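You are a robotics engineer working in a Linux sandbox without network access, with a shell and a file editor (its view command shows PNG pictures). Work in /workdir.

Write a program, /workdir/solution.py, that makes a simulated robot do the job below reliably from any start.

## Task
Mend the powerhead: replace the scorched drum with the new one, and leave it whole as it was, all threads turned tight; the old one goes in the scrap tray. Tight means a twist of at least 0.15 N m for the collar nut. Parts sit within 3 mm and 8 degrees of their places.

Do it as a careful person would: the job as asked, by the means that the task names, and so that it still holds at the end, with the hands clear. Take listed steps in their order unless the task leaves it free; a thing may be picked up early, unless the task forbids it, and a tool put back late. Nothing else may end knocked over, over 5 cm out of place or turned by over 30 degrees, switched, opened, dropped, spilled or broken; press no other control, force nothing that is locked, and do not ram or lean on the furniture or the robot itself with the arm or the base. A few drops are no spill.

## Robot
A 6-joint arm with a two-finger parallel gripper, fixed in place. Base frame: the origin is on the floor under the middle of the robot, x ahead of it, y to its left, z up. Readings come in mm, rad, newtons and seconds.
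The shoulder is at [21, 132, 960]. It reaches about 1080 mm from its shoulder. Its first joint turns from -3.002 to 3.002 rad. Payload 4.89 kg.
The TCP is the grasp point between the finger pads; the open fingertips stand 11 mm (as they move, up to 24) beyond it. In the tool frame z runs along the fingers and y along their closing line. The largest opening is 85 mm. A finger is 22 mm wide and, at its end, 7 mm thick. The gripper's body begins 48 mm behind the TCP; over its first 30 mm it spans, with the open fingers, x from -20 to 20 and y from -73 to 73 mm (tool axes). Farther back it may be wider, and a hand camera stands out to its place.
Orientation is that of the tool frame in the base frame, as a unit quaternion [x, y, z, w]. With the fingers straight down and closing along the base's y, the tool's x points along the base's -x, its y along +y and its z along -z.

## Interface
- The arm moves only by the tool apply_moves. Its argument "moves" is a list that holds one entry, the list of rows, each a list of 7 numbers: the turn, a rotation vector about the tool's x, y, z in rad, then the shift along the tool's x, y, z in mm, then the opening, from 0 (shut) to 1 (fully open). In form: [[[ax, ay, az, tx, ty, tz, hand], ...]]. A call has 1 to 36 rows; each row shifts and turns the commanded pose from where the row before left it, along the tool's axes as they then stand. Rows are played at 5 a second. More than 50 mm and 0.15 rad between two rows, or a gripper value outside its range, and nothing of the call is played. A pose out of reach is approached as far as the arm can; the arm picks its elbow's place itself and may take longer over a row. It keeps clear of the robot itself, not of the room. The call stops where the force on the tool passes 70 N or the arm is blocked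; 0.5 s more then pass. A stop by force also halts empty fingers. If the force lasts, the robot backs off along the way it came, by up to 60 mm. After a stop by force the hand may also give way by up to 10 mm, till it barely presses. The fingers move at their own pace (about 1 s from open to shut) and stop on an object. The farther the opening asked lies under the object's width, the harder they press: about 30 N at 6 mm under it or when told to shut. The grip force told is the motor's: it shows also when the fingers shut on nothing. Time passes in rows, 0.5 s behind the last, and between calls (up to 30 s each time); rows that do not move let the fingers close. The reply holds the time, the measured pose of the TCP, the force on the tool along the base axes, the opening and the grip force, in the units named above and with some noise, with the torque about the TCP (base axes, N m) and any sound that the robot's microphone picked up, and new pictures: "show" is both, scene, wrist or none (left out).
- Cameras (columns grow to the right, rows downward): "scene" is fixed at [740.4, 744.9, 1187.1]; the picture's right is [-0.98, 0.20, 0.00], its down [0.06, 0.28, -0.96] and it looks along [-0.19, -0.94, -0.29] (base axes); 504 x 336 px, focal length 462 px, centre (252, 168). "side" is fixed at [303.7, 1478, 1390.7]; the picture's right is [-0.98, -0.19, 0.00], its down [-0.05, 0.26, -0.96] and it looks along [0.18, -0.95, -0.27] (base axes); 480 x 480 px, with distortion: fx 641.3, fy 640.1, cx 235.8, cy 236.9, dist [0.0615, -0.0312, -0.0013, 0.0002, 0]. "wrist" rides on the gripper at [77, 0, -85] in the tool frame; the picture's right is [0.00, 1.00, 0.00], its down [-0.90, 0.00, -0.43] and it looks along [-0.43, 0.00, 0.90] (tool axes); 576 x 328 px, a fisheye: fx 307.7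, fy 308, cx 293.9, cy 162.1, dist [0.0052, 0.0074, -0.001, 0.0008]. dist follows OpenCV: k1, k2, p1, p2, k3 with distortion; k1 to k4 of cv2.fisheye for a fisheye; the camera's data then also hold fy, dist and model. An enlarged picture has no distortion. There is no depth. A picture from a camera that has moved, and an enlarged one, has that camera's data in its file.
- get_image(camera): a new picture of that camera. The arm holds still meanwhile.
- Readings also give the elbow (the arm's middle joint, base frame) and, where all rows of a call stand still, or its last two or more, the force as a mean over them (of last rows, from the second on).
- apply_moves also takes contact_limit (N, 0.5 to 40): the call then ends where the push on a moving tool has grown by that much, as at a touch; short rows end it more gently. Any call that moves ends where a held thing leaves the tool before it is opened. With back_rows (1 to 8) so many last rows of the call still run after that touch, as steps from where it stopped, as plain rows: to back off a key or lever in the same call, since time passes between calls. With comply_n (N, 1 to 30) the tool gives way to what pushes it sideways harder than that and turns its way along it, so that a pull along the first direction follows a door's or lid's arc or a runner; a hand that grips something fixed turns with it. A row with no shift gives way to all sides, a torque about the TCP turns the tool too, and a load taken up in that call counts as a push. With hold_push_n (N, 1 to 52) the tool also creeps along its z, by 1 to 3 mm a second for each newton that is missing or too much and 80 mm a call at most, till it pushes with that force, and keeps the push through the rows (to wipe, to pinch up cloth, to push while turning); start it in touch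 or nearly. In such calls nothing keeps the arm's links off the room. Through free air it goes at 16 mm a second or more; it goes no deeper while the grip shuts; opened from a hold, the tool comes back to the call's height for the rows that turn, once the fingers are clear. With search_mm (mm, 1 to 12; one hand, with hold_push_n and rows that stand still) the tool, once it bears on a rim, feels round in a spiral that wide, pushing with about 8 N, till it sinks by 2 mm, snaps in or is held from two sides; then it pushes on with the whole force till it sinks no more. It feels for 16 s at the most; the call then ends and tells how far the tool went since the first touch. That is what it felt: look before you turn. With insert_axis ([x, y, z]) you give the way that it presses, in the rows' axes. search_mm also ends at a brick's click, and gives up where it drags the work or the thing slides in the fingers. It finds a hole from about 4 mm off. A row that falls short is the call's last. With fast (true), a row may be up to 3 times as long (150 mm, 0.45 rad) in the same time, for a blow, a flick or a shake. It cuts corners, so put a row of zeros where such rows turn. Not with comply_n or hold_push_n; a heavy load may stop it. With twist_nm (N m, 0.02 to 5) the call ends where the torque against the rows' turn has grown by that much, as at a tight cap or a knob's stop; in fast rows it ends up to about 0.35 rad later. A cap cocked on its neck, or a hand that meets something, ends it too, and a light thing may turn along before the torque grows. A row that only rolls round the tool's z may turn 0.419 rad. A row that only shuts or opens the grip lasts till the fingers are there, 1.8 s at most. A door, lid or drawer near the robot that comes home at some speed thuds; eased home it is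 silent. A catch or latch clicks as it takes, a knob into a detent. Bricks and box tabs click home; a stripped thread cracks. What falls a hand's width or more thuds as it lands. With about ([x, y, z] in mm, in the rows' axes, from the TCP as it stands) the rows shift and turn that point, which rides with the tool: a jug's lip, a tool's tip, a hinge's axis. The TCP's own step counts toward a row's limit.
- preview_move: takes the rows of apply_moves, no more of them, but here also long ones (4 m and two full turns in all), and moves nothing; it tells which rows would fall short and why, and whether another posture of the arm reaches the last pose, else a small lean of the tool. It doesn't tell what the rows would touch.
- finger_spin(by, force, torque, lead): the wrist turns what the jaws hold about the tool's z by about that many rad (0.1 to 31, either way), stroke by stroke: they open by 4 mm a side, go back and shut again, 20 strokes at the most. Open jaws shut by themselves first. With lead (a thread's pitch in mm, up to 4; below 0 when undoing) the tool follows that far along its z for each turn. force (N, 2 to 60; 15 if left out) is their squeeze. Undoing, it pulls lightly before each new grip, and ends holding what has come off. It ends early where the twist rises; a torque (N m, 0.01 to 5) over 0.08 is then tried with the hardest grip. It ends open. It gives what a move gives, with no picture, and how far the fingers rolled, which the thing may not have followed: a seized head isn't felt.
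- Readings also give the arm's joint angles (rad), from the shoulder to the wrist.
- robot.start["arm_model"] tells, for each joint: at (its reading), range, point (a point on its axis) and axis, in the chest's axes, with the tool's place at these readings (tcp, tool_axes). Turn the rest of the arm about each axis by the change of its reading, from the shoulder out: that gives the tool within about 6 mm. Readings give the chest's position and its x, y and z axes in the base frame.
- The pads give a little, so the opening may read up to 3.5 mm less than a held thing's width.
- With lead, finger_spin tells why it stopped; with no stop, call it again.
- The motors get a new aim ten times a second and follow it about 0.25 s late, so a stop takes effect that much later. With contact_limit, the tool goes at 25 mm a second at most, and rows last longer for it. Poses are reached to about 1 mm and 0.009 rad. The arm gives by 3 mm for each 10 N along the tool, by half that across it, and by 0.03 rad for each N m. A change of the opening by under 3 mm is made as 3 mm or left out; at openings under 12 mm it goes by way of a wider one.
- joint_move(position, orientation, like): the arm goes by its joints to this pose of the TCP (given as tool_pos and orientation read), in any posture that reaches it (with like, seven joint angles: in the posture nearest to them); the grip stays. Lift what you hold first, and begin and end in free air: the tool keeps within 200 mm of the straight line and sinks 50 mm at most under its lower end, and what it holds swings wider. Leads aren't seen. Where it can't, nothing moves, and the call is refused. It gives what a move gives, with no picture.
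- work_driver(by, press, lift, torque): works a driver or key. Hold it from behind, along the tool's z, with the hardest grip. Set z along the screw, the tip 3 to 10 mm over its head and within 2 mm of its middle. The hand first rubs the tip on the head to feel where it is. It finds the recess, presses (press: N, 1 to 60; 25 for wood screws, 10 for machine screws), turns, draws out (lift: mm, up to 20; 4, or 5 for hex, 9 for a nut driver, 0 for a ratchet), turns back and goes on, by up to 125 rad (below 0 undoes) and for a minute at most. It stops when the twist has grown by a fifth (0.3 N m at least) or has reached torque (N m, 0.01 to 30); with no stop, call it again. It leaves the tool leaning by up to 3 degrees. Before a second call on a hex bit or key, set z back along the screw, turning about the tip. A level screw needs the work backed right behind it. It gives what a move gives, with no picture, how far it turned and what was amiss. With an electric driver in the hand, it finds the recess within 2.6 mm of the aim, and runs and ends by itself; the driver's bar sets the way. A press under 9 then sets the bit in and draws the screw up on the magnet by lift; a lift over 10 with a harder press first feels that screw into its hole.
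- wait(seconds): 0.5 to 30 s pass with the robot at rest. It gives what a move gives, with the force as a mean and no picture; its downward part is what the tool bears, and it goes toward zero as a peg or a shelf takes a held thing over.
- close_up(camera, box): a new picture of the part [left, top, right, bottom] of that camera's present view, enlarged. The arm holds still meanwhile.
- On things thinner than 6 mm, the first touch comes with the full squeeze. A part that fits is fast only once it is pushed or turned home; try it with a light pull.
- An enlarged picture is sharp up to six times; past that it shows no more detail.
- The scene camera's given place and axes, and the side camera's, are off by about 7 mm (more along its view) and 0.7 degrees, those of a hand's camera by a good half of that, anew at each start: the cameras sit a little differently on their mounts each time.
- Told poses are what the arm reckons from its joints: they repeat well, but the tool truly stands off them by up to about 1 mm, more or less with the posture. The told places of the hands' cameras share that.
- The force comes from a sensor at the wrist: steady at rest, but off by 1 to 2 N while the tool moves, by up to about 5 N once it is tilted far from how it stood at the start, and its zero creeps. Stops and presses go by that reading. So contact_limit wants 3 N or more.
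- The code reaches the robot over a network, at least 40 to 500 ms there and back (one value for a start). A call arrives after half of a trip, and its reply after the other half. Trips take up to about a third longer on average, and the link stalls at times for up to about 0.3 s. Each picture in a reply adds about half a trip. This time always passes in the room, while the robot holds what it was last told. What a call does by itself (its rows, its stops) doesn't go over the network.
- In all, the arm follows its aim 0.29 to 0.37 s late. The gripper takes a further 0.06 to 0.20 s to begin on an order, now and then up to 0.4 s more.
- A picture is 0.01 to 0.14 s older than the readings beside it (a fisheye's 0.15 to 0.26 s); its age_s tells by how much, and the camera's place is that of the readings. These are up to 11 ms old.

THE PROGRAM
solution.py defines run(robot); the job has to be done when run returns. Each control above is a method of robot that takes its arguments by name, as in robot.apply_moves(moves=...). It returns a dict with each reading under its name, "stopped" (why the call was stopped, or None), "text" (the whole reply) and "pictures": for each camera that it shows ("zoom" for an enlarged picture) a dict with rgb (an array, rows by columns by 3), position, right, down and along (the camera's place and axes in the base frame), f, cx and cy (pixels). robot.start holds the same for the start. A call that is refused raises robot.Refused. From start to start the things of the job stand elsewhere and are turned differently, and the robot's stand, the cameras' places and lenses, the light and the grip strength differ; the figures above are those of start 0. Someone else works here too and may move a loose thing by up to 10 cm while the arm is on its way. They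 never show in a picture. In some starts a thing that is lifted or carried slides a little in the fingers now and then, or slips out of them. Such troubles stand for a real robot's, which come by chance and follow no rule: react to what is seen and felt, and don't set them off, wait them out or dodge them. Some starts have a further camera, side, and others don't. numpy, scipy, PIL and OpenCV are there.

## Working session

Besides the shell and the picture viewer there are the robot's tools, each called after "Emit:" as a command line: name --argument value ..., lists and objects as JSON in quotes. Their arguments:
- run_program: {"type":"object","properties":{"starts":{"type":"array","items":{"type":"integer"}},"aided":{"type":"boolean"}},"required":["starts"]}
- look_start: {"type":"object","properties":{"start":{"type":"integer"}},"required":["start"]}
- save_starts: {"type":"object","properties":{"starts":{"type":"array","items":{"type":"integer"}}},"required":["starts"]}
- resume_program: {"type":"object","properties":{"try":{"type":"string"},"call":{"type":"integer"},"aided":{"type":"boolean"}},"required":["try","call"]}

Start 0 reads:
time_s: 0.0
tool_pos: [418.9, 246.7, 1093.0]
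orientation: [0.0, 1.0, 0.0, 0.0]
ft_force: [0.0, 0.0, 0.0]
torque: [0.0, 0.0, 0.0]
gripper_width: 85.1
grip_force: 0.1
joint angles: [0.29, -0.178, 0.0, 1.859, 1.681, 1.571, 0.29]
elbow: [-14.1, -15.0, 1377.8]
chest position: [-0.1, -0.1, 960.2]
chest axes: [[1.0, 0.0, 0.0], [0.0, 1.0, 0.0], [0.0, 0.0, 1.0]]
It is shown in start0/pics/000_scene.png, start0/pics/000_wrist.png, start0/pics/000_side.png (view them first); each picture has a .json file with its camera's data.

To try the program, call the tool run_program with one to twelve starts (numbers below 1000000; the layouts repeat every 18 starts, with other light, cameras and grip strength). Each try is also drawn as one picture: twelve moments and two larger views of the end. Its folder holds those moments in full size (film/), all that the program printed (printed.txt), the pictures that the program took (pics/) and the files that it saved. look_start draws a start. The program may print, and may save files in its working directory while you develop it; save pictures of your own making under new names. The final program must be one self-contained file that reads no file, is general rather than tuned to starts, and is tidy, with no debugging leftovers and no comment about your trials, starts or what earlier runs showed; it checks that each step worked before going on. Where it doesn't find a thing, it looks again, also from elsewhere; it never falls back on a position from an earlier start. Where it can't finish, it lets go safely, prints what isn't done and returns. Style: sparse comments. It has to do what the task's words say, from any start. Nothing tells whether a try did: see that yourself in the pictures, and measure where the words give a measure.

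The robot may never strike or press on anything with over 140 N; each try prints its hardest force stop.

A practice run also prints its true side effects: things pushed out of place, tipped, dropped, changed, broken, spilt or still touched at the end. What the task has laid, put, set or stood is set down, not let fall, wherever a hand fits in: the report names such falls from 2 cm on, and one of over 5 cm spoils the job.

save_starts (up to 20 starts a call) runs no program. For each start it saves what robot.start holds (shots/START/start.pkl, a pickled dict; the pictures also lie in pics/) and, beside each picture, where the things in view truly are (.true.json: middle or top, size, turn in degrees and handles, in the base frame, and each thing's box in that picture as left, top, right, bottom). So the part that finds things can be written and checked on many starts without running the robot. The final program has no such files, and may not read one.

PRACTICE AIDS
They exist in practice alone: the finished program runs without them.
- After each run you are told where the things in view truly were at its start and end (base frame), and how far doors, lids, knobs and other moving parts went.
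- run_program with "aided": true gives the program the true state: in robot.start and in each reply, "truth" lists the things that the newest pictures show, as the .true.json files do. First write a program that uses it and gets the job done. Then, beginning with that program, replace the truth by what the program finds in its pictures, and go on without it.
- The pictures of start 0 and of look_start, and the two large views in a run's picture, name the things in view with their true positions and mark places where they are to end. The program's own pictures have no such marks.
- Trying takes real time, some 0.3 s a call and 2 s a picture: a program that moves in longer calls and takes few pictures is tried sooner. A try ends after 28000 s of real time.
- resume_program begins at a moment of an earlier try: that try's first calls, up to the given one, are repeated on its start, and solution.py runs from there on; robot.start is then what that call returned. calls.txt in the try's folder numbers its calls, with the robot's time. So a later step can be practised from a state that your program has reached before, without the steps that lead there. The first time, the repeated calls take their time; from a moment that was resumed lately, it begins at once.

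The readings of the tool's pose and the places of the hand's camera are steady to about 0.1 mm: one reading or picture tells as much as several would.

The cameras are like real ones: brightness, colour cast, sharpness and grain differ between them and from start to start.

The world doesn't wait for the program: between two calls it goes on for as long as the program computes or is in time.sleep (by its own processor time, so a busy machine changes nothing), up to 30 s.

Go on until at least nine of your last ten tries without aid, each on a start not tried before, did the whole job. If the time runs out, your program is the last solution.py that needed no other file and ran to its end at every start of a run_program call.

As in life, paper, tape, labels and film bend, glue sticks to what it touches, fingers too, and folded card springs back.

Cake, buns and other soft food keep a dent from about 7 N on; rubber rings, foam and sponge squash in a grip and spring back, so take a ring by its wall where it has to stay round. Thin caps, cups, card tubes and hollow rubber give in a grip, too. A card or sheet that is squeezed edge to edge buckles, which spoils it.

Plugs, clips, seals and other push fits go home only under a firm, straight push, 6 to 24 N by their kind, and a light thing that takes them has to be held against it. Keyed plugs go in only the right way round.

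```bash
cd /workdir; ls -laR . | head -50; for f in start0/pics/*.json; do echo $f; cat $f; echo; done; nproc; free -g; python3 -V
```

```text
.:
total 16
drwxr-xr-x  4 agent agent 4096 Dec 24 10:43 .
drwxr-xr-x 22 root  root  4096 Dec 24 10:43 ..
drwxr-xr-x  2 agent agent 4096 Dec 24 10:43 pics
drwxr-xr-x  3 agent agent 4096 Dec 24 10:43 start0

./pics:
total 8
drwxr-xr-x 2 agent agent 4096 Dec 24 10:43 .
drwxr-xr-x 4 agent agent 4096 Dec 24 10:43 ..

./start0:
total 12
drwxr-xr-x 3 agent agent 4096 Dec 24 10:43 .
drwxr-xr-x 4 agent agent 4096 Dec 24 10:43 ..
drwxr-xr-x 2 agent agent 4096 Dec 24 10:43 pics

./start0/pics:
total 820
drwxr-xr-x 2 agent agent   4096 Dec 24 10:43 .
drwxr-xr-x 3 agent agent   4096 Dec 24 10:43 ..
-rw-r--r-- 1 agent agent    192 Jan  1  1970 000_scene.json
-rw-r--r-- 1 agent agent 265092 Jan  1  1970 000_scene.png
-rw-r--r-- 1 agent agent    276 Jan  1  1970 000_side.json
-rw-r--r-- 1 agent agent 293304 Jan  1  1970 000_side.png
-rw-r--r-- 1 agent agent    265 Jan  1  1970 000_wrist.json
-rw-r--r-- 1 agent agent 255346 Jan  1  1970 000_wrist.png
start0/pics/000_scene.json
{"position": [740.4, 744.9, 1187.1], "right": [-0.9798, 0.2, 0.0], "down": [0.0581, 0.2848, -0.9568], "along": [-0.1914, -0.9375, -0.2906], "f": 461.6, "cx": 252.0, "cy": 168.0, "age_s": 0.07}
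start0/pics/000_side.json
{"position": [303.7, 1478.0, 1390.7], "right": [-0.982, -0.1891, 0.0], "down": [-0.0503, 0.2614, -0.9639], "along": [0.1823, -0.9465, -0.2662], "f": 641.3, "cx": 235.8, "cy": 236.9, "fy": 640.1, "dist": [0.0615, -0.0312, -0.0013, 0.0002, 0], "model": "radial", "age_s": 0.071}
start0/pics/000_wrist.json
{"position": [342.9, 247.3, 1177.3], "right": [-0.0004, 1.0, 0.0009], "down": [0.9028, -0.0, 0.4301], "along": [0.4301, 0.001, -0.9028], "f": 307.7, "cx": 293.9, "cy": 162.1, "fy": 308.0, "dist": [0.0052, 0.0074, -0.001, 0.0008], "model": "fisheye", "age_s": 0.186}
2
               total        used        free      shared  buff/cache   available
Mem:               3           0           3           0           0           3
Swap:              0           0           0
Python 3.13.15
```

View /workdir/start0/pics/000_scene.png

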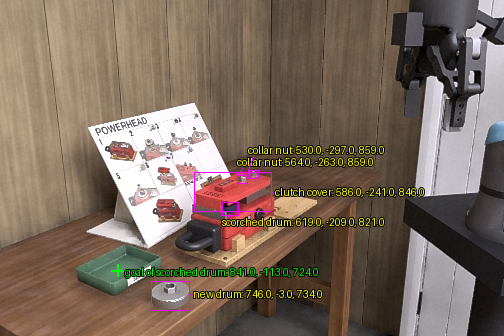

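View /workdir/start0/pics/000_wrist.png

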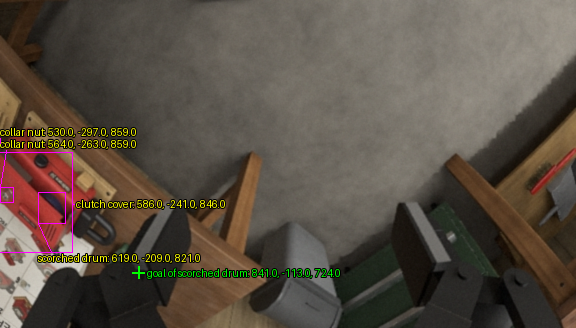

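View /workdir/start0/pics/000_side.png

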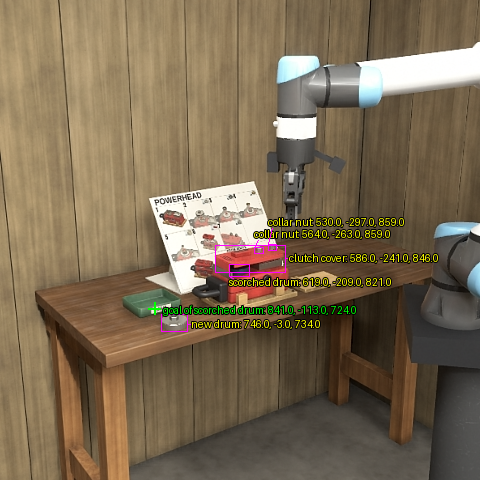

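Emit:
save_starts --starts '[0,1,2,3,4,5,6,7,8,9,10,11,12,13,14,15,16,17]'

```text
shots/0: start.pkl, pics/000_scene.true.json, pics/000_wrist.true.json, pics/000_side.true.json
shots/1: start.pkl, pics/000_scene.true.json, pics/000_wrist.true.json, pics/000_side.true.json
shots/2: start.pkl, pics/000_scene.true.json, pics/000_wrist.true.json, pics/000_side.true.json
shots/3: start.pkl, pics/000_scene.true.json, pics/000_wrist.true.json, pics/000_side.true.json
shots/4: start.pkl, pics/000_scene.true.json, pics/000_wrist.true.json, pics/000_side.true.json
shots/5: start.pkl, pics/000_scene.true.json, pics/000_wrist.true.json, pics/000_side.true.json
shots/6: start.pkl, pics/000_scene.true.json, pics/000_wrist.true.json, pics/000_side.true.json
shots/7: start.pkl, pics/000_scene.true.json, pics/000_wrist.true.json, pics/000_side.true.json
shots/8: start.pkl, pics/000_scene.true.json, pics/000_wrist.true.json, pics/000_side.true.json
shots/9: start.pkl, pics/000_scene.true.json, pics/000_wrist.true.json, pics/000_side.true.json
shots/10: start.pkl, pics/000_scene.true.json, pics/000_wrist.true.json, pics/000_side.true.json
shots/11: start.pkl, pics/000_scene.true.json, pics/000_wrist.true.json, pics/000_side.true.json
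shots/12: start.pkl, pics/000_scene.true.json, pics/000_wrist.true.json, pics/000_side.true.json
shots/13: start.pkl, pics/000_scene.true.json, pics/000_wrist.true.json, pics/000_side.true.json
shots/14: start.pkl, pics/000_scene.true.json, pics/000_wrist.true.json, pics/000_side.true.json
shots/15: start.pkl, pics/000_scene.true.json, pics/000_wrist.true.json, pics/000_side.true.json
shots/16: start.pkl, pics/000_scene.true.json, pics/000_wrist.true.json, pics/000_side.true.json
shots/17: start.pkl, pics/000_scene.true.json, pics/000_wrist.true.json, pics/000_side.true.json
```

```bash
cd /workdir; ls -R shots | head -40; cat shots/0/pics/*.true.json; python3 -c "
import pickle
d=pickle.load(open('shots/0/start.pkl','rb'))
for k,v in d.items():
    if k!='pictures': print(k,v)
    else:
        for c,p in v.items(): print(c,{a:(b if a!='rgb' else b.shape) for a,b in p.items()})
"
```

```text
shots:
0
1
10
11
12
13
14
15
16
17
2
3
4
5
6
7
8
9

shots/0:
pics
start.pkl

shots/0/pics:
000_scene.json
000_scene.png
000_scene.true.json
000_side.json
000_side.png
000_side.true.json
000_wrist.json
000_wrist.png
000_wrist.true.json

shots/1:
pics
start.pkl

shots/1/pics:
{"time_s": 0.0, "things": [{"name": "new drum", "centre": [746.0, -3.0, 734.0], "size": [68.0, 68.0, 28.0], "yaw": 161.0, "tilt": 0, "foot_top_z": [720.0, 747.0], "box": [151, 281, 189, 310]}, {"name": "clutch cover", "centre": [586.0, -241.0, 846.0], "size": [194.0, 92.0, 40.0], "yaw": -135.0, "tilt": 0, "foot_top_z": [826.0, 866.0], "box": [194, 172, 271, 211]}, {"name": "collar nut", "centre": [564.0, -263.0, 859.0], "size": [24.0, 24.0, 13.0], "yaw": -135.0, "tilt": 0, "foot_top_z": [852.0, 865.0], "box": [237, 175, 247, 183]}, {"name": "collar nut", "centre": [530.0, -297.0, 859.0], "size": [24.0, 24.0, 13.0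], "yaw": -135.0, "tilt": 0, "foot_top_z": [852.0, 865.0], "box": [248, 170, 258, 178]}, {"name": "scorched drum", "centre": [619.0, -209.0, 821.0], "size": [68.0, 68.0, 28.0], "yaw": -135.0, "tilt": 0, "foot_top_z": [807.0, 834.0], "box": [222, 202, 238, 215]}, {"name": "scrap tray", "top": [841.0, -113.0, 724.0], "size": [120.0, 100.0], "yaw": -135.0}]}{"time_s": 0.0, "things": [{"name": "new drum", "centre": [746.0, -3.0, 734.0], "size": [68.0, 68.0, 28.0], "yaw": 161.0, "tilt": 0, "foot_top_z": [720.0, 747.0], "box": [161, 314, 187, 331]}, {"name": "clutch cover", "centre": [586.0, -241.0, 846.0], "size": [194.0, 92.0, 40.0], "yaw": -135.0, "tilt": 0, "foot_top_z": [826.0, 866.0], "box": [215, 245, 285, 272]}, {"name": "collar nut", "centre": [564.0, -263.0, 859.0], "size": [24.0, 24.0, 13.0], "yaw": -135.0, "tilt": 0, "foot_top_z": [852.0, 865.0], "box": [254, 247, 263, 253]}, {"name": "collar nut", "centre": [530.0, -297.0, 859.0], "size": [24.0, 24.0, 13.0], "yaw": -135.0, "tilt": 0, "foot_top_z": [852.0, 865.0], "box": [268, 244, 276, 250]}, {"name": "scorched drum", "centre": [619.0, -209.0, 821.0], "size": [68.0, 68.0, 28.0], "yaw": -135.0, "tilt": 0, "foot_top_z": [807.0, 834.0], "box": [229, 264, 249, 276]}, {"name": "scrap tray", "top": [841.0, -113.0, 724.0], "size": [120.0, 100.0], "yaw": -135.0}]}{"time_s": 0.0, "things": [{"name": "new drum", "centre": [746.0, -3.0, 734.0], "size": [68.0, 68.0, 28.0], "yaw": 161.0, "tilt": 0, "foot_top_z": [720.0, 747.0]}, {"name": "clutch cover", "centre": [586.0, -241.0, 846.0], "size": [194.0, 92.0, 40.0], "yaw": -135.0, "tilt": 0, "foot_top_z": [826.0, 866.0], "box": [-15, 152, 72, 252]}, {"name": "collar nut", "centre": [564.0, -263.0, 859.0], "size": [24.0, 24.0, 13.0], "yaw": -135.0, "tilt": 0, "foot_top_z": [852.0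, 865.0], "box": [0, 187, 13, 202]}, {"name": "collar nut", "centre": [530.0, -297.0, 859.0], "size": [24.0, 24.0, 13.0], "yaw": -135.0, "tilt": 0, "foot_top_z": [852.0, 865.0], "box": [-16, 169, -3, 185]}, {"name": "scorched drum", "centre": [619.0, -209.0, 821.0], "size": [68.0, 68.0, 28.0], "yaw": -135.0, "tilt": 0, "foot_top_z": [807.0, 834.0], "box": [38, 192, 65, 223]}, {"name": "scrap tray", "top": [841.0, -113.0, 724.0], "size": [120.0, 100.0], "yaw": -135.0}]}stopped None
text time_s: 0.0
tool_pos: [418.9, 246.7, 1093.0]
orientation: [0.0, 1.0, 0.0, 0.0]
ft_force: [0.0, 0.0, 0.0]
torque: [0.0, 0.0, 0.0]
gripper_width: 85.1
grip_force: 0.1
joint angles: [0.29, -0.178, 0.0, 1.859, 1.681, 1.571, 0.29]
elbow: [-14.1, -15.0, 1377.8]
chest position: [-0.1, -0.1, 960.2]
chest axes: [[1.0, 0.0, 0.0], [0.0, 1.0, 0.0], [0.0, 0.0, 1.0]]
time_s 0.0
tool_pos [418.9, 246.7, 1093.0]
orientation [0.0, 1.0, 0.0, 0.0]
ft_force [0.0, 0.0, 0.0]
torque [0.0, 0.0, 0.0]
gripper_width 85.1
grip_force 0.1
joint angles [0.29, -0.178, 0.0, 1.859, 1.681, 1.571, 0.29]
elbow [-14.1, -15.0, 1377.8]
chest position [-0.1, -0.1, 960.2]
chest axes [[1.0, 0.0, 0.0], [0.0, 1.0, 0.0], [0.0, 0.0, 1.0]]
scene {'position': array([ 740.4,  744.9, 1187.1]), 'right': array([-0.9798,  0.2   ,  0.    ]), 'down': array([ 0.0581,  0.2848, -0.9568]), 'along': array([-0.1914, -0.9375, -0.2906]), 'f': 461.6, 'cx': 252.0, 'cy': 168.0, 'age_s': 0.07, 'rgb': (336, 504, 3)}
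wrist {'position': array([ 342.9,  247.3, 1177.3]), 'right': array([-4.e-04,  1.e+00,  9.e-04]), 'down': array([ 0.9028, -0.    ,  0.4301]), 'along': array([ 0.4301,  0.001 , -0.9028]), 'f': 307.7, 'cx': 293.9, 'cy': 162.1, 'fy': 308.0, 'dist': array([ 0.0052,  0.0074, -0.001 ,  0.0008]), 'model': 'fisheye', 'age_s': 0.186, 'rgb': (328, 576, 3)}
side {'position': array([ 303.7, 1478. , 1390.7]), 'right': array([-0.982 , -0.1891,  0.    ]), 'down': array([-0.0503,  0.2614, -0.9639]), 'along': array([ 0.1823, -0.9465, -0.2662]), 'f': 641.3, 'cx': 235.8, 'cy': 236.9, 'fy': 640.1, 'dist': array([ 0.0615, -0.0312, -0.0013,  0.0002,  0.    ]), 'model': 'radial', 'age_s': 0.071, 'rgb': (480, 480, 3)}
arm_model {'at': [0.28972, -0.17715, 0.0, 1.8586, 1.68093, 1.57097, 0.28955], 'range': [[-2.96706, 2.96706], [-1.65806, 1.95477], [0.0, 0.0], [0.03491, 2.86234], [-1.15192, 4.76475], [-2.96706, 2.96706], [-3.05433, 3.05433]], 'point': [[60.0, 0.0, 0.0], [20.6, 132.2, 0.0], [20.6, 132.2, 0.0], [-13.8, -14.7, 418.3], [359.6, 96.6, 375.1], [323.3, 218.3, 375.1], [419.1, 246.9, 275.0]], 'axis': [[0.0, 0.0, 1.0], [-0.2857, 0.9583, 0.0], [0.0, 0.0, 0.0], [-0.2857, 0.9583, 0.0], [0.2857, -0.9583, 0.0], [-0.9583, -0.2857, 0.0005], [-0.0005, -0.0003, -1.0]], 'slides': [False, False, False, False, False, False, False], 'tcp': [419.0, 246.8, 133.0], 'tool_axes': [[-1.0, -0.0003, 0.0005], [-0.0003, 1.0, -0.0003], [-0.0005, -0.0003, -1.0]]}
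```

```bash
cd /workdir; mkdir -p dev; cat > dev/m.py <<'E'
import pickle, json, numpy as np, cv2
ims=[]
for s in range(18):
    d=pickle.load(open(f'shots/{s}/start.pkl','rb'))
    t=json.load(open(f'shots/{s}/pics/000_scene.true.json'))
    print(s,d['tool_pos'],d['orientation'],d['chest position'],[k for k in ('scene','side','wrist') if k in d], np.round(d['scene']['position']), d['scene']['f'], d['scene']['rgb'].shape, d['wrist']['f'], d['wrist']['rgb'].shape, d['wrist'].get('model'), d['joint angles'])
    for th in t['things']: print('    ',th['name'],th.get('centre',th.get('top')),th['size'],th['yaw'],th.get('foot_top_z'))
    ims.append(cv2.resize(d['scene']['rgb'],(504,336)))
for k in range(2):
    m=np.vstack([np.hstack(ims[k*9+i*3:k*9+i*3+3]) for i in range(3)])
    cv2.imwrite(f'dev/scenes{k}.png',m[...,::-1])
E
python3 dev/m.py
```

```text
Traceback (most recent call last):
  File "/workdir/dev/m.py", line 6, in <module>
    print(s,d['tool_pos'],d['orientation'],d['chest position'],[k for k in ('scene','side','wrist') if k in d], np.round(d['scene']['position']), d['scene']['f'], d['scene']['rgb'].shape, d['wrist']['f'], d['wrist']['rgb'].shape, d['wrist'].get('model'), d['joint angles'])
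                                                                                                                         ~^^^^^^^^^
KeyError: 'scene'
```

View /workdir/dev/scenes0.png

```text
The path /workdir/dev/scenes0.png does not exist. Please provide a valid path.
```

View /workdir/dev/scenes1.png

```text
The path /workdir/dev/scenes1.png does not exist. Please provide a valid path.
```

```bash
cd /workdir; cat > dev/m.py <<'E'
import pickle, json, numpy as np, cv2
ims=[]
for s in range(18):
    d=pickle.load(open(f'shots/{s}/start.pkl','rb'))
    P=d['pictures']
    t=json.load(open(f'shots/{s}/pics/000_scene.true.json'))
    print(s,d['tool_pos'],d['orientation'],d['chest position'],list(P), np.round(P['scene']['position']), P['scene']['f'], P['scene']['rgb'].shape, P['wrist']['f'], P['wrist']['rgb'].shape, P['wrist'].get('model'), d['joint angles'])
    for th in t['things']: print('    ',th['name'],th.get('centre',th.get('top')),th['size'],th['yaw'],th.get('foot_top_z'))
    ims.append(cv2.resize(P['scene']['rgb'],(504,336)))
for k in range(2):
    m=np.vstack([np.hstack(ims[k*9+i*3:k*9+i*3+3]) for i in range(3)])
    cv2.imwrite(f'dev/scenes{k}.png',m[...,::-1])
E
python3 dev/m.py
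```

```text
0 [418.9, 246.7, 1093.0] [0.0, 1.0, 0.0, 0.0] [-0.1, -0.1, 960.2] ['scene', 'wrist', 'side'] [ 740.  745. 1187.] 461.6 (336, 504, 3) 307.7 (328, 576, 3) fisheye [0.29, -0.178, 0.0, 1.859, 1.681, 1.571, 0.29]
     new drum [746.0, -3.0, 734.0] [68.0, 68.0, 28.0] 161.0 [720.0, 747.0]
     clutch cover [586.0, -241.0, 846.0] [194.0, 92.0, 40.0] -135.0 [826.0, 866.0]
     collar nut [564.0, -263.0, 859.0] [24.0, 24.0, 13.0] -135.0 [852.0, 865.0]
     collar nut [530.0, -297.0, 859.0] [24.0, 24.0, 13.0] -135.0 [852.0, 865.0]
     scorched drum [619.0, -209.0, 821.0] [68.0, 68.0, 28.0] -135.0 [807.0, 834.0]
     scrap tray [841.0, -113.0, 724.0] [120.0, 100.0] -135.0 None
1 [272.5, -579.1, 1093.0] [0.0, 1.0, 0.0, 0.0] [0.2, 0.1, 960.0] ['scene', 'wrist', 'side'] [ 579.  501. 1772.] 461.6 (336, 504, 3) 307.7 (328, 576, 3) fisheye [-1.438, 0.265, 0.0, 1.395, 1.66, 1.571, -1.44]
     new drum [741.0, -234.0, 734.0] [68.0, 68.0, 28.0] 43.0 [720.0, 747.0]
     clutch cover [586.0, -453.0, 846.0] [194.0, 92.0, 40.0] -135.0 [826.0, 866.0]
     collar nut [564.0, -475.0, 859.0] [24.0, 24.0, 13.0] -135.0 [852.0, 865.0]
     collar nut [531.0, -509.0, 859.0] [24.0, 24.0, 13.0] -135.0 [852.0, 865.0]
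     scorched drum [619.0, -420.0, 821.0] [68.0, 68.0, 28.0] -135.0 [807.0, 834.0]
     scrap tray [842.0, -325.0, 724.0] [120.0, 100.0] -135.0 None
     clutch parts board [410.0, -608.0, 729.0] [160.0, 100.0, 18.0] -135.0 [720.0, 738.0]
2 [233.8, -465.9, 1122.2] [0.0, 1.0, 0.0, 0.0] [0.3, 0.1, 960.0] ['scene', 'wrist', 'side'] [ 804.  454. 1446.] 385.2 (336, 504, 3) 307.7 (328, 576, 3) fisheye [-1.487, -0.03, 0.0, 1.653, 1.623, 1.571, -1.487]
     new drum [843.0, -69.0, 734.0] [68.0, 68.0, 28.0] 47.0 [720.0, 747.0]
     clutch cover [657.0, -312.0, 846.0] [194.0, 92.0, 40.0] -135.0 [826.0, 866.0]
     collar nut [635.0, -334.0, 859.0] [24.0, 24.0, 13.0] -135.0 [852.0, 865.0]
     collar nut [601.0, -368.0, 859.0] [24.0, 24.0, 13.0] -135.0 [852.0, 865.0]
     scorched drum [689.0, -279.0, 821.0] [68.0, 68.0, 28.0] -135.0 [807.0, 834.0]
     scrap tray [912.0, -184.0, 724.0] [120.0, 100.0] -135.0 None
3 [504.2, -145.6, 1073.4] [0.0, 1.0, 0.0, 0.0] [-0.1, 0.0, 959.9] ['scene', 'wrist', 'side'] [  64. -504. 1555.] 461.6 (336, 504, 3) 307.7 (328, 576, 3) fisheye [-0.607, -0.091, 0.0, 1.834, 1.745, 1.571, -0.607]
     new drum [699.0, -153.0, 734.0] [68.0, 68.0, 28.0] 22.0 [720.0, 747.0]
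     rim sprocket [619.0, -350.0, 829.0] [36.0, 36.0, 9.0] -135.0 [824.0, 833.0]
     clutch cover [586.0, -382.0, 846.0] [194.0, 92.0, 40.0] -135.0 [826.0, 866.0]
     collar nut [564.0, -404.0, 859.0] [24.0, 24.0, 13.0] -135.0 [852.0, 865.0]
     collar nut [531.0, -438.0, 859.0] [24.0, 24.0, 13.0] -135.0 [852.0, 865.0]
     scorched drum [619.0, -350.0, 821.0] [68.0, 68.0, 28.0] -135.0 [807.0, 834.0]
     scrap tray [834.0, -217.0, 724.0] [120.0, 100.0] -52.0 None
4 [208.4, -413.9, 1057.7] [-0.001, 1.0, 0.0, 0.0] [-0.1, -0.0, 960.0] ['scene', 'wrist', 'side'] [ 799.  494. 1863.] 461.6 (336, 504, 3) 307.7 (328, 576, 3) fisheye [-1.536, -0.154, 0.0, 1.93, 1.777, 1.571, -1.538]
     new drum [890.0, -171.0, 734.0] [68.0, 68.0, 28.0] -103.0 [720.0, 747.0]
     clutch cover [692.0, -418.0, 846.0] [194.0, 92.0, 40.0] -135.0 [826.0, 866.0]
     collar nut [670.0, -440.0, 859.0] [24.0, 24.0, 13.0] -135.0 [852.0, 865.0]
     collar nut [636.0, -474.0, 859.0] [24.0, 24.0, 13.0] -135.0 [852.0, 865.0]
     scorched drum [725.0, -385.0, 821.0] [68.0, 68.0, 28.0] -135.0 [807.0, 834.0]
     scrap tray [948.0, -290.0, 724.0] [120.0, 100.0] -135.0 None
5 [269.5, -416.6, 1085.1] [0.0, 1.0, 0.0, 0.0] [0.2, 0.0, 959.8] ['scene', 'wrist', 'side'] [ 680.  446. 1089.] 423.4 (336, 504, 3) 307.7 (328, 576, 3) fisheye [-1.396, -0.098, 0.0, 1.81, 1.714, 1.571, -1.396]
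     new drum [793.0, -188.0, 734.0] [68.0, 68.0, 28.0] 53.0 [720.0, 747.0]
     rim sprocket [583.0, -456.0, 829.0] [36.0, 36.0, 9.0] -135.0 [824.0, 833.0]
     clutch cover [551.0, -489.0, 846.0] [194.0, 92.0, 40.0] -135.0 [826.0, 866.0]
     collar nut [529.0, -511.0, 859.0] [24.0, 24.0, 13.0] -135.0 [852.0, 865.0]
     collar nut [495.0, -544.0, 859.0] [24.0, 24.0, 13.0] -135.0 [852.0, 865.0]
     scorched drum [583.0, -456.0, 821.0] [68.0, 68.0, 28.0] -135.0 [807.0, 834.0]
     scrap tray [806.0, -361.0, 724.0] [120.0, 100.0] -135.0 None
     clutch parts board [375.0, -643.0, 729.0] [160.0, 100.0, 18.0] -135.0 [720.0, 738.0]
6 [415.8, 171.5, 1057.0] [0.002, 1.0, 0.0, -0.001] [0.0, 0.2, 960.0] ['scene', 'wrist', 'side'] [ 996.  629. 1102.] 438.4 (336, 504, 3) 307.7 (328, 576, 3) fisheye [0.103, -0.271, 0.0, 2.023, 1.751, 1.571, 0.105]
     new drum [878.0, -103.0, 734.0] [68.0, 68.0, 28.0] 48.0 [720.0, 747.0]
     rim sprocket [689.0, -350.0, 829.0] [36.0, 36.0, 9.0] -135.0 [824.0, 833.0]
     clutch cover [657.0, -383.0, 846.0] [194.0, 92.0, 40.0] -135.0 [826.0, 866.0]
     collar nut [635.0, -404.0, 859.0] [24.0, 24.0, 13.0] -135.0 [852.0, 865.0]
     collar nut [601.0, -438.0, 859.0] [24.0, 24.0, 13.0] -135.0 [852.0, 865.0]
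     scorched drum [689.0, -350.0, 821.0] [68.0, 68.0, 28.0] -135.0 [807.0, 834.0]
     scrap tray [912.0, -255.0, 724.0] [120.0, 100.0] -135.0 None
7 [563.7, -194.4, 1093.3] [-0.001, 1.0, 0.0, 0.0] [-0.1, -0.2, 960.0] ['scene', 'wrist', 'side'] [ 905.  774. 1200.] 461.6 (336, 504, 3) 307.7 (328, 576, 3) fisheye [-0.62, 0.08, 0.0, 1.614, 1.693, 1.573, -0.62]
     new drum [720.0, -212.0, 734.0] [68.0, 68.0, 28.0] 108.0 [720.0, 747.0]
     clutch cover [586.0, -453.0, 846.0] [194.0, 92.0, 40.0] -135.0 [826.0, 866.0]
     collar nut [564.0, -475.0, 859.0] [24.0, 24.0, 13.0] -135.0 [852.0, 865.0]
     collar nut [531.0, -509.0, 859.0] [24.0, 24.0, 13.0] -135.0 [852.0, 865.0]
     scorched drum [619.0, -420.0, 821.0] [68.0, 68.0, 28.0] -135.0 [807.0, 834.0]
     scrap tray [842.0, -325.0, 724.0] [120.0, 100.0] -135.0 None
8 [560.2, 21.5, 1054.7] [-0.001, 1.0, 0.0, 0.001] [0.1, -0.0, 960.0] ['scene', 'wrist', 'side'] [ 769.  608. 1102.] 461.6 (336, 504, 3) 307.7 (328, 576, 3) fisheye [-0.229, 0.0, 0.0, 1.798, 1.799, 1.571, -0.229]
     new drum [715.0, -111.0, 734.0] [68.0, 68.0, 28.0] 159.0 [720.0, 747.0]
     rim sprocket [619.0, -279.0, 829.0] [36.0, 36.0, 9.0] -135.0 [824.0, 833.0]
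     clutch cover [586.0, -312.0, 846.0] [194.0, 92.0, 40.0] -135.0 [826.0, 866.0]
     collar nut [564.0, -334.0, 859.0] [24.0, 24.0, 13.0] -135.0 [852.0, 865.0]
     collar nut [530.0, -368.0, 859.0] [24.0, 24.0, 13.0] -135.0 [852.0, 865.0]
     scorched drum [619.0, -279.0, 821.0] [68.0, 68.0, 28.0] -135.0 [807.0, 834.0]
     scrap tray [841.0, -184.0, 724.0] [120.0, 100.0] -135.0 None
9 [267.7, -421.3, 1124.9] [0.0, 1.0, 0.0, 0.0] [-0.0, -0.2, 960.1] ['scene', 'wrist', 'side'] [ 775.  359. 1926.] 461.6 (336, 504, 3) 307.7 (328, 576, 3) fisheye [-1.401, -0.098, 0.0, 1.709, 1.611, 1.571, -1.403]
     new drum [860.0, -193.0, 734.0] [68.0, 68.0, 28.0] 83.0 [720.0, 747.0]
     clutch cover [657.0, -453.0, 846.0] [194.0, 92.0, 40.0] -135.0 [826.0, 866.0]
     collar nut [635.0, -475.0, 859.0] [24.0, 24.0, 13.0] -135.0 [852.0, 865.0]
     collar nut [601.0, -509.0, 859.0] [24.0, 24.0, 13.0] -135.0 [852.0, 865.0]
     scorched drum [689.0, -421.0, 821.0] [68.0, 68.0, 28.0] -135.0 [807.0, 834.0]
     scrap tray [912.0, -325.0, 724.0] [120.0, 100.0] -135.0 None
10 [346.5, -332.8, 1112.7] [-0.001, 1.0, -0.001, 0.0] [-0.0, -0.2, 960.0] ['scene', 'wrist', 'side'] [ 974.  354. 1421.] 384.9 (336, 504, 3) 307.7 (328, 576, 3) fisheye [-1.169, -0.173, 0.0, 1.805, 1.634, 1.573, -1.171]
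     new drum [715.0, -130.0, 734.0] [68.0, 68.0, 28.0] -179.0 [720.0, 747.0]
     clutch cover [586.0, -312.0, 846.0] [194.0, 92.0, 40.0] -135.0 [826.0, 866.0]
     collar nut [564.0, -334.0, 859.0] [24.0, 24.0, 13.0] -135.0 [852.0, 865.0]
     collar nut [530.0, -367.0, 859.0] [24.0, 24.0, 13.0] -135.0 [852.0, 865.0]
     scorched drum [619.0, -279.0, 821.0] [68.0, 68.0, 28.0] -135.0 [807.0, 834.0]
     scrap tray [842.0, -184.0, 724.0] [120.0, 100.0] -135.0 None
     clutch parts board [410.0, -467.0, 729.0] [160.0, 100.0, 18.0] -135.0 [720.0, 738.0]
11 [265.2, -481.8, 1149.0] [0.0, 1.0, 0.0, 0.0] [0.1, -0.0, 960.0] ['scene', 'wrist', 'side'] [ 525.  802. 1234.] 461.6 (336, 504, 3) 307.7 (328, 576, 3) fisheye [-1.428, 0.035, 0.0, 1.52, 1.553, 1.571, -1.428]
     new drum [855.0, -196.0, 734.0] [68.0, 68.0, 28.0] 97.0 [720.0, 747.0]
     clutch cover [657.0, -453.0, 846.0] [194.0, 92.0, 40.0] -135.0 [826.0, 866.0]
     collar nut [635.0, -475.0, 859.0] [24.0, 24.0, 13.0] -135.0 [852.0, 865.0]
     collar nut [601.0, -509.0, 859.0] [24.0, 24.0, 13.0] -135.0 [852.0, 865.0]
     scorched drum [689.0, -421.0, 821.0] [68.0, 68.0, 28.0] -135.0 [807.0, 834.0]
     scrap tray [912.0, -325.0, 724.0] [120.0, 100.0] -135.0 None
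12 [550.8, -142.8, 1079.3] [0.0, 1.0, 0.0, -0.001] [-0.1, -0.0, 959.9] ['scene', 'wrist', 'side'] [ 807.  582. 1092.] 441.1 (336, 504, 3) 307.7 (328, 576, 3) fisheye [-0.548, 0.016, 0.0, 1.717, 1.731, 1.571, -0.548]
     new drum [758.0, -89.0, 734.0] [68.0, 68.0, 28.0] -118.0 [720.0, 747.0]
     rim sprocket [619.0, -279.0, 829.0] [36.0, 36.0, 9.0] -135.0 [824.0, 833.0]
     clutch cover [586.0, -312.0, 846.0] [194.0, 92.0, 40.0] -135.0 [826.0, 866.0]
     collar nut [564.0, -334.0, 859.0] [24.0, 24.0, 13.0] -135.0 [852.0, 865.0]
     collar nut [530.0, -367.0, 859.0] [24.0, 24.0, 13.0] -135.0 [852.0, 865.0]
     scorched drum [619.0, -279.0, 821.0] [68.0, 68.0, 28.0] -135.0 [807.0, 834.0]
     scrap tray [842.0, -184.0, 724.0] [120.0, 100.0] -135.0 None
13 [617.5, 102.4, 1069.4] [0.0, 1.0, 0.0, 0.0] [-0.0, 0.1, 960.0] ['scene', 'wrist', 'side'] [ 904.  316. 1495.] 442.0 (336, 504, 3) 307.7 (328, 576, 3) fisheye [-0.058, 0.154, 0.0, 1.593, 1.745, 1.571, -0.058]
     new drum [786.0, -270.0, 734.0] [68.0, 68.0, 28.0] -129.0 [720.0, 747.0]
     rim sprocket [654.0, -456.0, 829.0] [36.0, 36.0, 9.0] -135.0 [824.0, 833.0]
     clutch cover [622.0, -488.0, 846.0] [194.0, 92.0, 40.0] -135.0 [826.0, 866.0]
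     collar nut [600.0, -510.0, 859.0] [24.0, 24.0, 13.0] -135.0 [852.0, 865.0]
     collar nut [566.0, -544.0, 859.0] [24.0, 24.0, 13.0] -135.0 [852.0, 865.0]
     scorched drum [654.0, -456.0, 821.0] [68.0, 68.0, 28.0] -135.0 [807.0, 834.0]
     scrap tray [877.0, -360.0, 724.0] [120.0, 100.0] -135.0 None
14 [521.8, -282.2, 1063.4] [0.0, 1.0, 0.0, 0.0] [0.1, 0.1, 959.9] ['scene', 'wrist', 'side'] [ 671.  334. 1558.] 390.6 (336, 504, 3) 307.7 (328, 576, 3) fisheye [-0.799, 0.094, 0.0, 1.676, 1.77, 1.571, -0.799]
     new drum [823.0, -89.0, 734.0] [68.0, 68.0, 28.0] -39.0 [720.0, 747.0]
     clutch cover [622.0, -347.0, 846.0] [194.0, 92.0, 40.0] -135.0 [826.0, 866.0]
     collar nut [600.0, -369.0, 859.0] [24.0, 24.0, 13.0] -135.0 [852.0, 865.0]
     collar nut [566.0, -403.0, 859.0] [24.0, 24.0, 13.0] -135.0 [852.0, 865.0]
     scorched drum [654.0, -315.0, 821.0] [68.0, 68.0, 28.0] -135.0 [807.0, 834.0]
     scrap tray [877.0, -219.0, 724.0] [120.0, 100.0] -135.0 None
     clutch parts board [445.0, -502.0, 729.0] [160.0, 100.0, 18.0] -135.0 [720.0, 738.0]
15 [484.5, -358.6, 1050.2] [0.001, 1.0, 0.001, 0.001] [0.1, -0.1, 960.0] ['scene', 'wrist', 'side'] [ 640.  352. 1546.] 406.0 (336, 504, 3) 307.7 (328, 576, 3) fisheye [-0.946, 0.136, 0.0, 1.663, 1.799, 1.569, -0.944]
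     new drum [828.0, -92.0, 734.0] [68.0, 68.0, 28.0] 173.0 [720.0, 747.0]
     rim sprocket [654.0, -315.0, 829.0] [36.0, 36.0, 9.0] -135.0 [824.0, 833.0]
     clutch cover [622.0, -347.0, 846.0] [194.0, 92.0, 40.0] -135.0 [826.0, 866.0]
     collar nut [600.0, -369.0, 859.0] [24.0, 24.0, 13.0] -135.0 [852.0, 865.0]
     collar nut [566.0, -403.0, 859.0] [24.0, 24.0, 13.0] -135.0 [852.0, 865.0]
     scorched drum [654.0, -315.0, 821.0] [68.0, 68.0, 28.0] -135.0 [807.0, 834.0]
     scrap tray [877.0, -219.0, 724.0] [120.0, 100.0] -135.0 None
     clutch parts board [445.0, -502.0, 729.0] [160.0, 100.0, 18.0] -135.0 [720.0, 738.0]
     clutch leaflet [736.0, -533.0, 853.0] [420.0, 193.0, 265.0] -128.0 [720.0, 985.0]
16 [580.2, -4.3, 1114.5] [0.0, 1.0, 0.0, 0.0] [-0.1, 0.1, 960.1] ['scene', 'wrist', 'side'] [1078.  141. 1513.] 346.9 (336, 504, 3) 307.7 (328, 576, 3) fisheye [-0.269, 0.026, 0.0, 1.616, 1.644, 1.571, -0.269]
     new drum [810.0, -126.0, 734.0] [68.0, 68.0, 28.0] -148.0 [720.0, 747.0]
     clutch cover [622.0, -418.0, 846.0] [194.0, 92.0, 40.0] -135.0 [826.0, 866.0]
     collar nut [600.0, -440.0, 859.0] [24.0, 24.0, 13.0] -135.0 [852.0, 865.0]
     collar nut [566.0, -474.0, 859.0] [24.0, 24.0, 13.0] -135.0 [852.0, 865.0]
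     scorched drum [654.0, -385.0, 821.0] [68.0, 68.0, 28.0] -135.0 [807.0, 834.0]
     scrap tray [877.0, -290.0, 724.0] [120.0, 100.0] -135.0 None
17 [268.9, -521.9, 1093.1] [0.001, 1.0, -0.001, 0.0] [-0.0, -0.0, 960.0] ['scene', 'wrist', 'side'] [ 658.  344. 1934.] 461.6 (336, 504, 3) 307.7 (328, 576, 3) fisheye [-1.431, 0.133, 0.0, 1.555, 1.689, 1.571, -1.429]
     new drum [613.0, -212.0, 734.0] [68.0, 68.0, 28.0] 175.0 [720.0, 747.0]
     clutch cover [480.0, -418.0, 846.0] [194.0, 92.0, 40.0] -135.0 [826.0, 866.0]
     collar nut [458.0, -440.0, 859.0] [24.0, 24.0, 13.0] -135.0 [852.0, 865.0]
     collar nut [424.0, -474.0, 859.0] [24.0, 24.0, 13.0] -135.0 [852.0, 865.0]
     scorched drum [513.0, -385.0, 821.0] [68.0, 68.0, 28.0] -135.0 [807.0, 834.0]
     scrap tray [736.0, -290.0, 724.0] [120.0, 100.0] -135.0 None
     clutch parts board [304.0, -573.0, 729.0] [160.0, 100.0, 18.0] -135.0 [720.0, 738.0]
     clutch leaflet [585.0, -622.0, 853.0] [420.0, 193.0, 265.0] -140.0 [720.0, 985.0]
```

View /workdir/dev/scenes0.png

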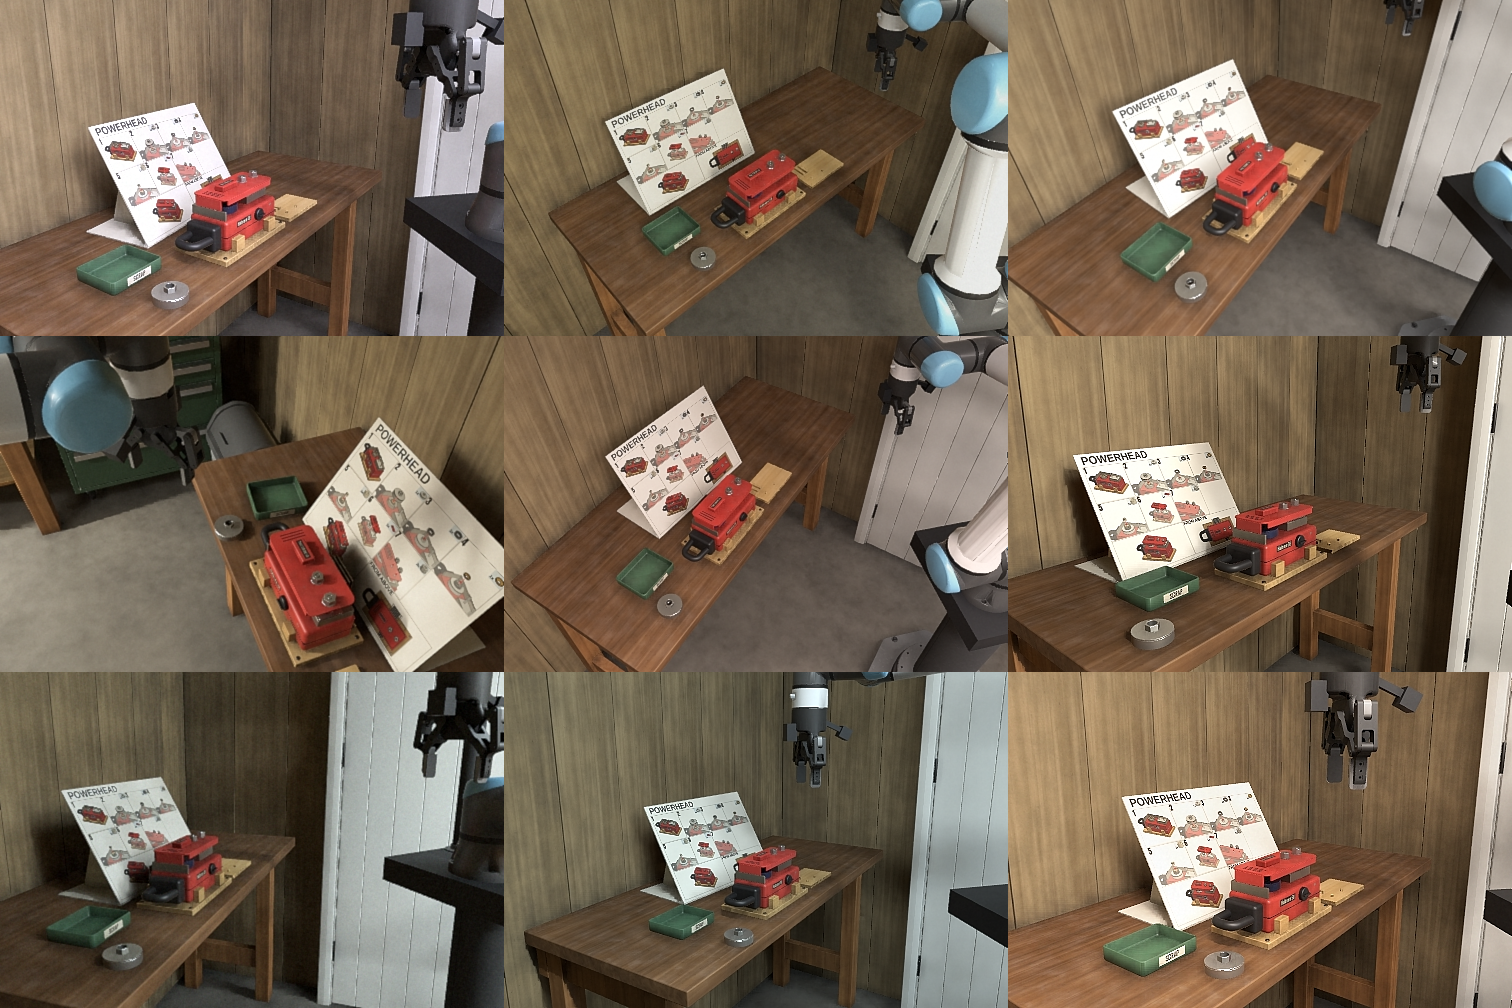

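View /workdir/dev/scenes1.png

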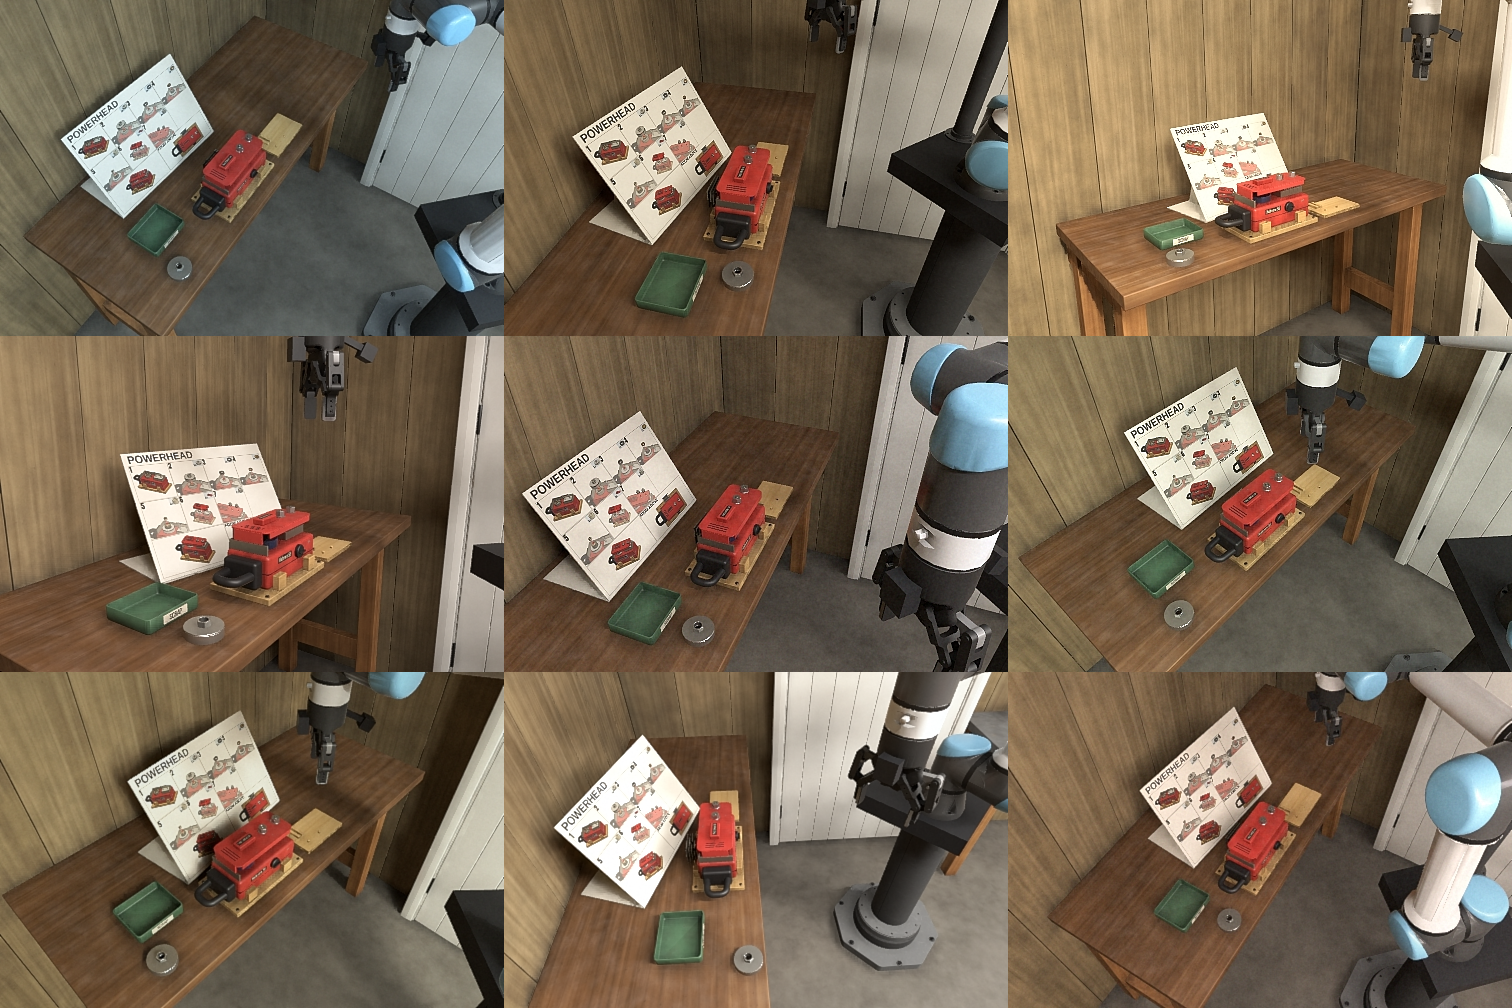

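```bash
cd /workdir; cat > solution.py <<'E'
import numpy as np, cv2
def run(robot):
    P=robot.start['pictures']['scene']
    boxes=[(60,100,230,250),(60,100,145,175),(125,100,210,175),(80,165,165,240),(140,155,225,230),(200,150,340,260),(290,180,370,230),(115,270,175,320)]
    for i,b in enumerate(boxes):
        r=robot.close_up(camera='scene',box=list(b))
        z=r['pictures']['zoom']
        print({k:(v if k!='rgb' else v.shape) for k,v in z.items()}, r['time_s'] if 'time_s' in r else None)
        print(r['text'])
E
```

```text
(no output)
```

Emit:
run_program --starts '[5]'

```text
start 5: the program ran to its end; ended at 4 s after 8 calls; force stops 0; side effects: none; picture: runs/002_start5/film.png
truly, at the start (base frame, mm): new drum middle [793.0, -188.0, 734.0], turned 53.0 degrees; rim sprocket middle [583.0, -456.0, 829.0], turned -135.0 degrees; clutch cover middle [551.0, -489.0, 846.0], turned -135.0 degrees; collar nut middle [529.0, -511.0, 859.0], turned -135.0 degrees; collar nut middle [495.0, -544.0, 859.0], turned -135.0 degrees; scorched drum middle [583.0, -456.0, 821.0], turned -135.0 degrees; scrap tray top [806.0, -361.0, 724.0], turned -135.0 degrees; clutch parts board middle [375.0, -643.0, 729.0], turned -135.0 degrees
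truly, at the end (base frame, mm): new drum middle [793.0, -188.0, 734.0], turned 53.0 degrees; rim sprocket middle [583.0, -456.0, 829.0], turned -135.0 degrees; clutch cover middle [551.0, -489.0, 846.0], turned -135.0 degrees; collar nut middle [529.0, -511.0, 859.0], turned -135.0 degrees; collar nut middle [495.0, -544.0, 859.0], turned -135.0 degrees; scorched drum middle [583.0, -456.0, 821.0], turned -135.0 degrees; scrap tray top [806.0, -361.0, 724.0], turned -135.0 degrees; clutch parts board middle [375.0, -643.0, 729.0], turned -135.0 degrees
{'position': array([ 680.1,  445.9, 1089. ]), 'right': array([-0.9936,  0.1128,  0.    ]), 'down': array([ 0.0258,  0.2273, -0.9735]), 'along': array([-0.1098, -0.9673, -0.2288]), 'f': 948.4, 'cx': 491.7, 'cy': 152.3, 'age_s': 0.114, 'rgb': (336, 504, 3)} None
2.24 times; it has an f, cx and cy of its own
{'position': array([ 680.1,  445.9, 1089. ]), 'right': array([-0.9936,  0.1128,  0.    ]), 'down': array([ 0.0258,  0.2273, -0.9735]), 'along': array([-0.1098, -0.9673, -0.2288]), 'f': 1896.8, 'cx': 921.8, 'cy': 304.6, 'age_s': 0.108, 'rgb': (336, 504, 3)} None
4.48 times; it has an f, cx and cy of its own
{'position': array([ 680.1,  445.9, 1089. ]), 'right': array([-0.9936,  0.1128,  0.    ]), 'down': array([ 0.0258,  0.2273, -0.9735]), 'along': array([-0.1098, -0.9673, -0.2288]), 'f': 1896.8, 'cx': 630.6, 'cy': 304.6, 'age_s': 0.102, 'rgb': (336, 504, 3)} None
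4.48 times; it has an f, cx and cy of its own
{'position': array([ 680.1,  445.9, 1089. ]), 'right': array([-0.9936,  0.1128,  0.    ]), 'down': array([ 0.0258,  0.2273, -0.9735]), 'along': array([-0.1098, -0.9673, -0.2288]), 'f': 1896.8, 'cx': 832.2, 'cy': 13.4, 'age_s': 0.123, 'rgb': (336, 504, 3)} None
4.48 times; it has an f, cx and cy of its own
{'position': array([ 680.1,  445.9, 1089. ]), 'right': array([-0.9936,  0.1128,  0.    ]), 'down': array([ 0.0258,  0.2273, -0.9735]), 'along': array([-0.1098, -0.9673, -0.2288]), 'f': 1896.8, 'cx': 563.4, 'cy': 58.2, 'age_s': 0.13, 'rgb': (336, 504, 3)} None
4.48 times; it has an f, cx and cy of its own
{'position': array([ 680.1,  445.9, 1089. ]), 'right': array([-0.9936,  0.1128,  0.    ]), 'down': array([ 0.0258,  0.2273, -0.9735]), 'along': array([-0.1098, -0.9673, -0.2288]), 'f': 1293.3, 'cx': 197.0, 'cy': 55.0, 'age_s': 0.101, 'rgb': (336, 504, 3)} None
3.05 times; it has an f, cx and cy of its own
{'position': array([ 680.1,  445.9, 1089. ]), 'right': array([-0.9936,  0.1128,  0.    ]), 'down': array([ 0.0258,  0.2273, -0.9735]), 'along': array([-0.1098, -0.9673, -0.2288]), 'f': 2667.4, 'cx': -239.4, 'cy': -65.1, 'age_s': 0.122, 'rgb': (336, 504, 3)} None
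6.30 times; it has an f, cx and cy of its own
{'position': array([ 680.1,  445.9, 1089. ]), 'right': array([-0.9936,  0.1128,  0.    ]), 'down': array([ 0.0258,  0.2273, -0.9735]), 'along': array([-0.1098, -0.9673, -0.2288]), 'f': 2845.3, 'cx': 971.0, 'cy': -685.4, 'age_s': 0.12, 'rgb': (336, 504, 3)} None
6.72 times; it has an f, cx and cy of its own
```

```bash
cd /workdir; ls runs/002_start5 runs/002_start5/pics; cat > dev/mont.py <<'E'
import sys, cv2, numpy as np
def mont(files,out,cols=3,scale=1.0,label=True):
    ims=[cv2.imread(f) for f in files]
    h=max(i.shape[0] for i in ims); w=max(i.shape[1] for i in ims)
    T=[]
    for f,i in zip(files,ims):
        t=np.zeros((h,w,3),np.uint8); t[:i.shape[0],:i.shape[1]]=i
        if scale!=1: t=cv2.resize(t,None,fx=scale,fy=scale,interpolation=cv2.INTER_CUBIC if scale>1 else cv2.INTER_AREA)
        if label: cv2.putText(t,'/'.join(f.split('/')[-3::2])[-30:],(3,12),0,0.4,(0,255,255),1)
        T.append(t)
    while len(T)%cols: T.append(T[0]*0)
    cv2.imwrite(out,np.vstack([np.hstack(T[i:i+cols]) for i in range(0,len(T),cols)]))
if __name__=='__main__':
    mont(sys.argv[4:],sys.argv[1],int(sys.argv[2]),float(sys.argv[3]))
E
python3 dev/mont.py dev/a.png 3 1.2 runs/002_start5/pics/*zoom.png
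```

```text
runs/002_start5:
calls.txt
film
film.png
pics
printed.txt
solution.py

runs/002_start5/pics:
000_scene.json
000_scene.png
000_side.json
000_side.png
000_wrist.json
000_wrist.png
001_zoom.json
001_zoom.png
002_zoom.json
002_zoom.png
003_zoom.json
003_zoom.png
004_zoom.json
004_zoom.png
005_zoom.json
005_zoom.png
006_zoom.json
006_zoom.png
007_zoom.json
007_zoom.png
008_zoom.json
008_zoom.png
```

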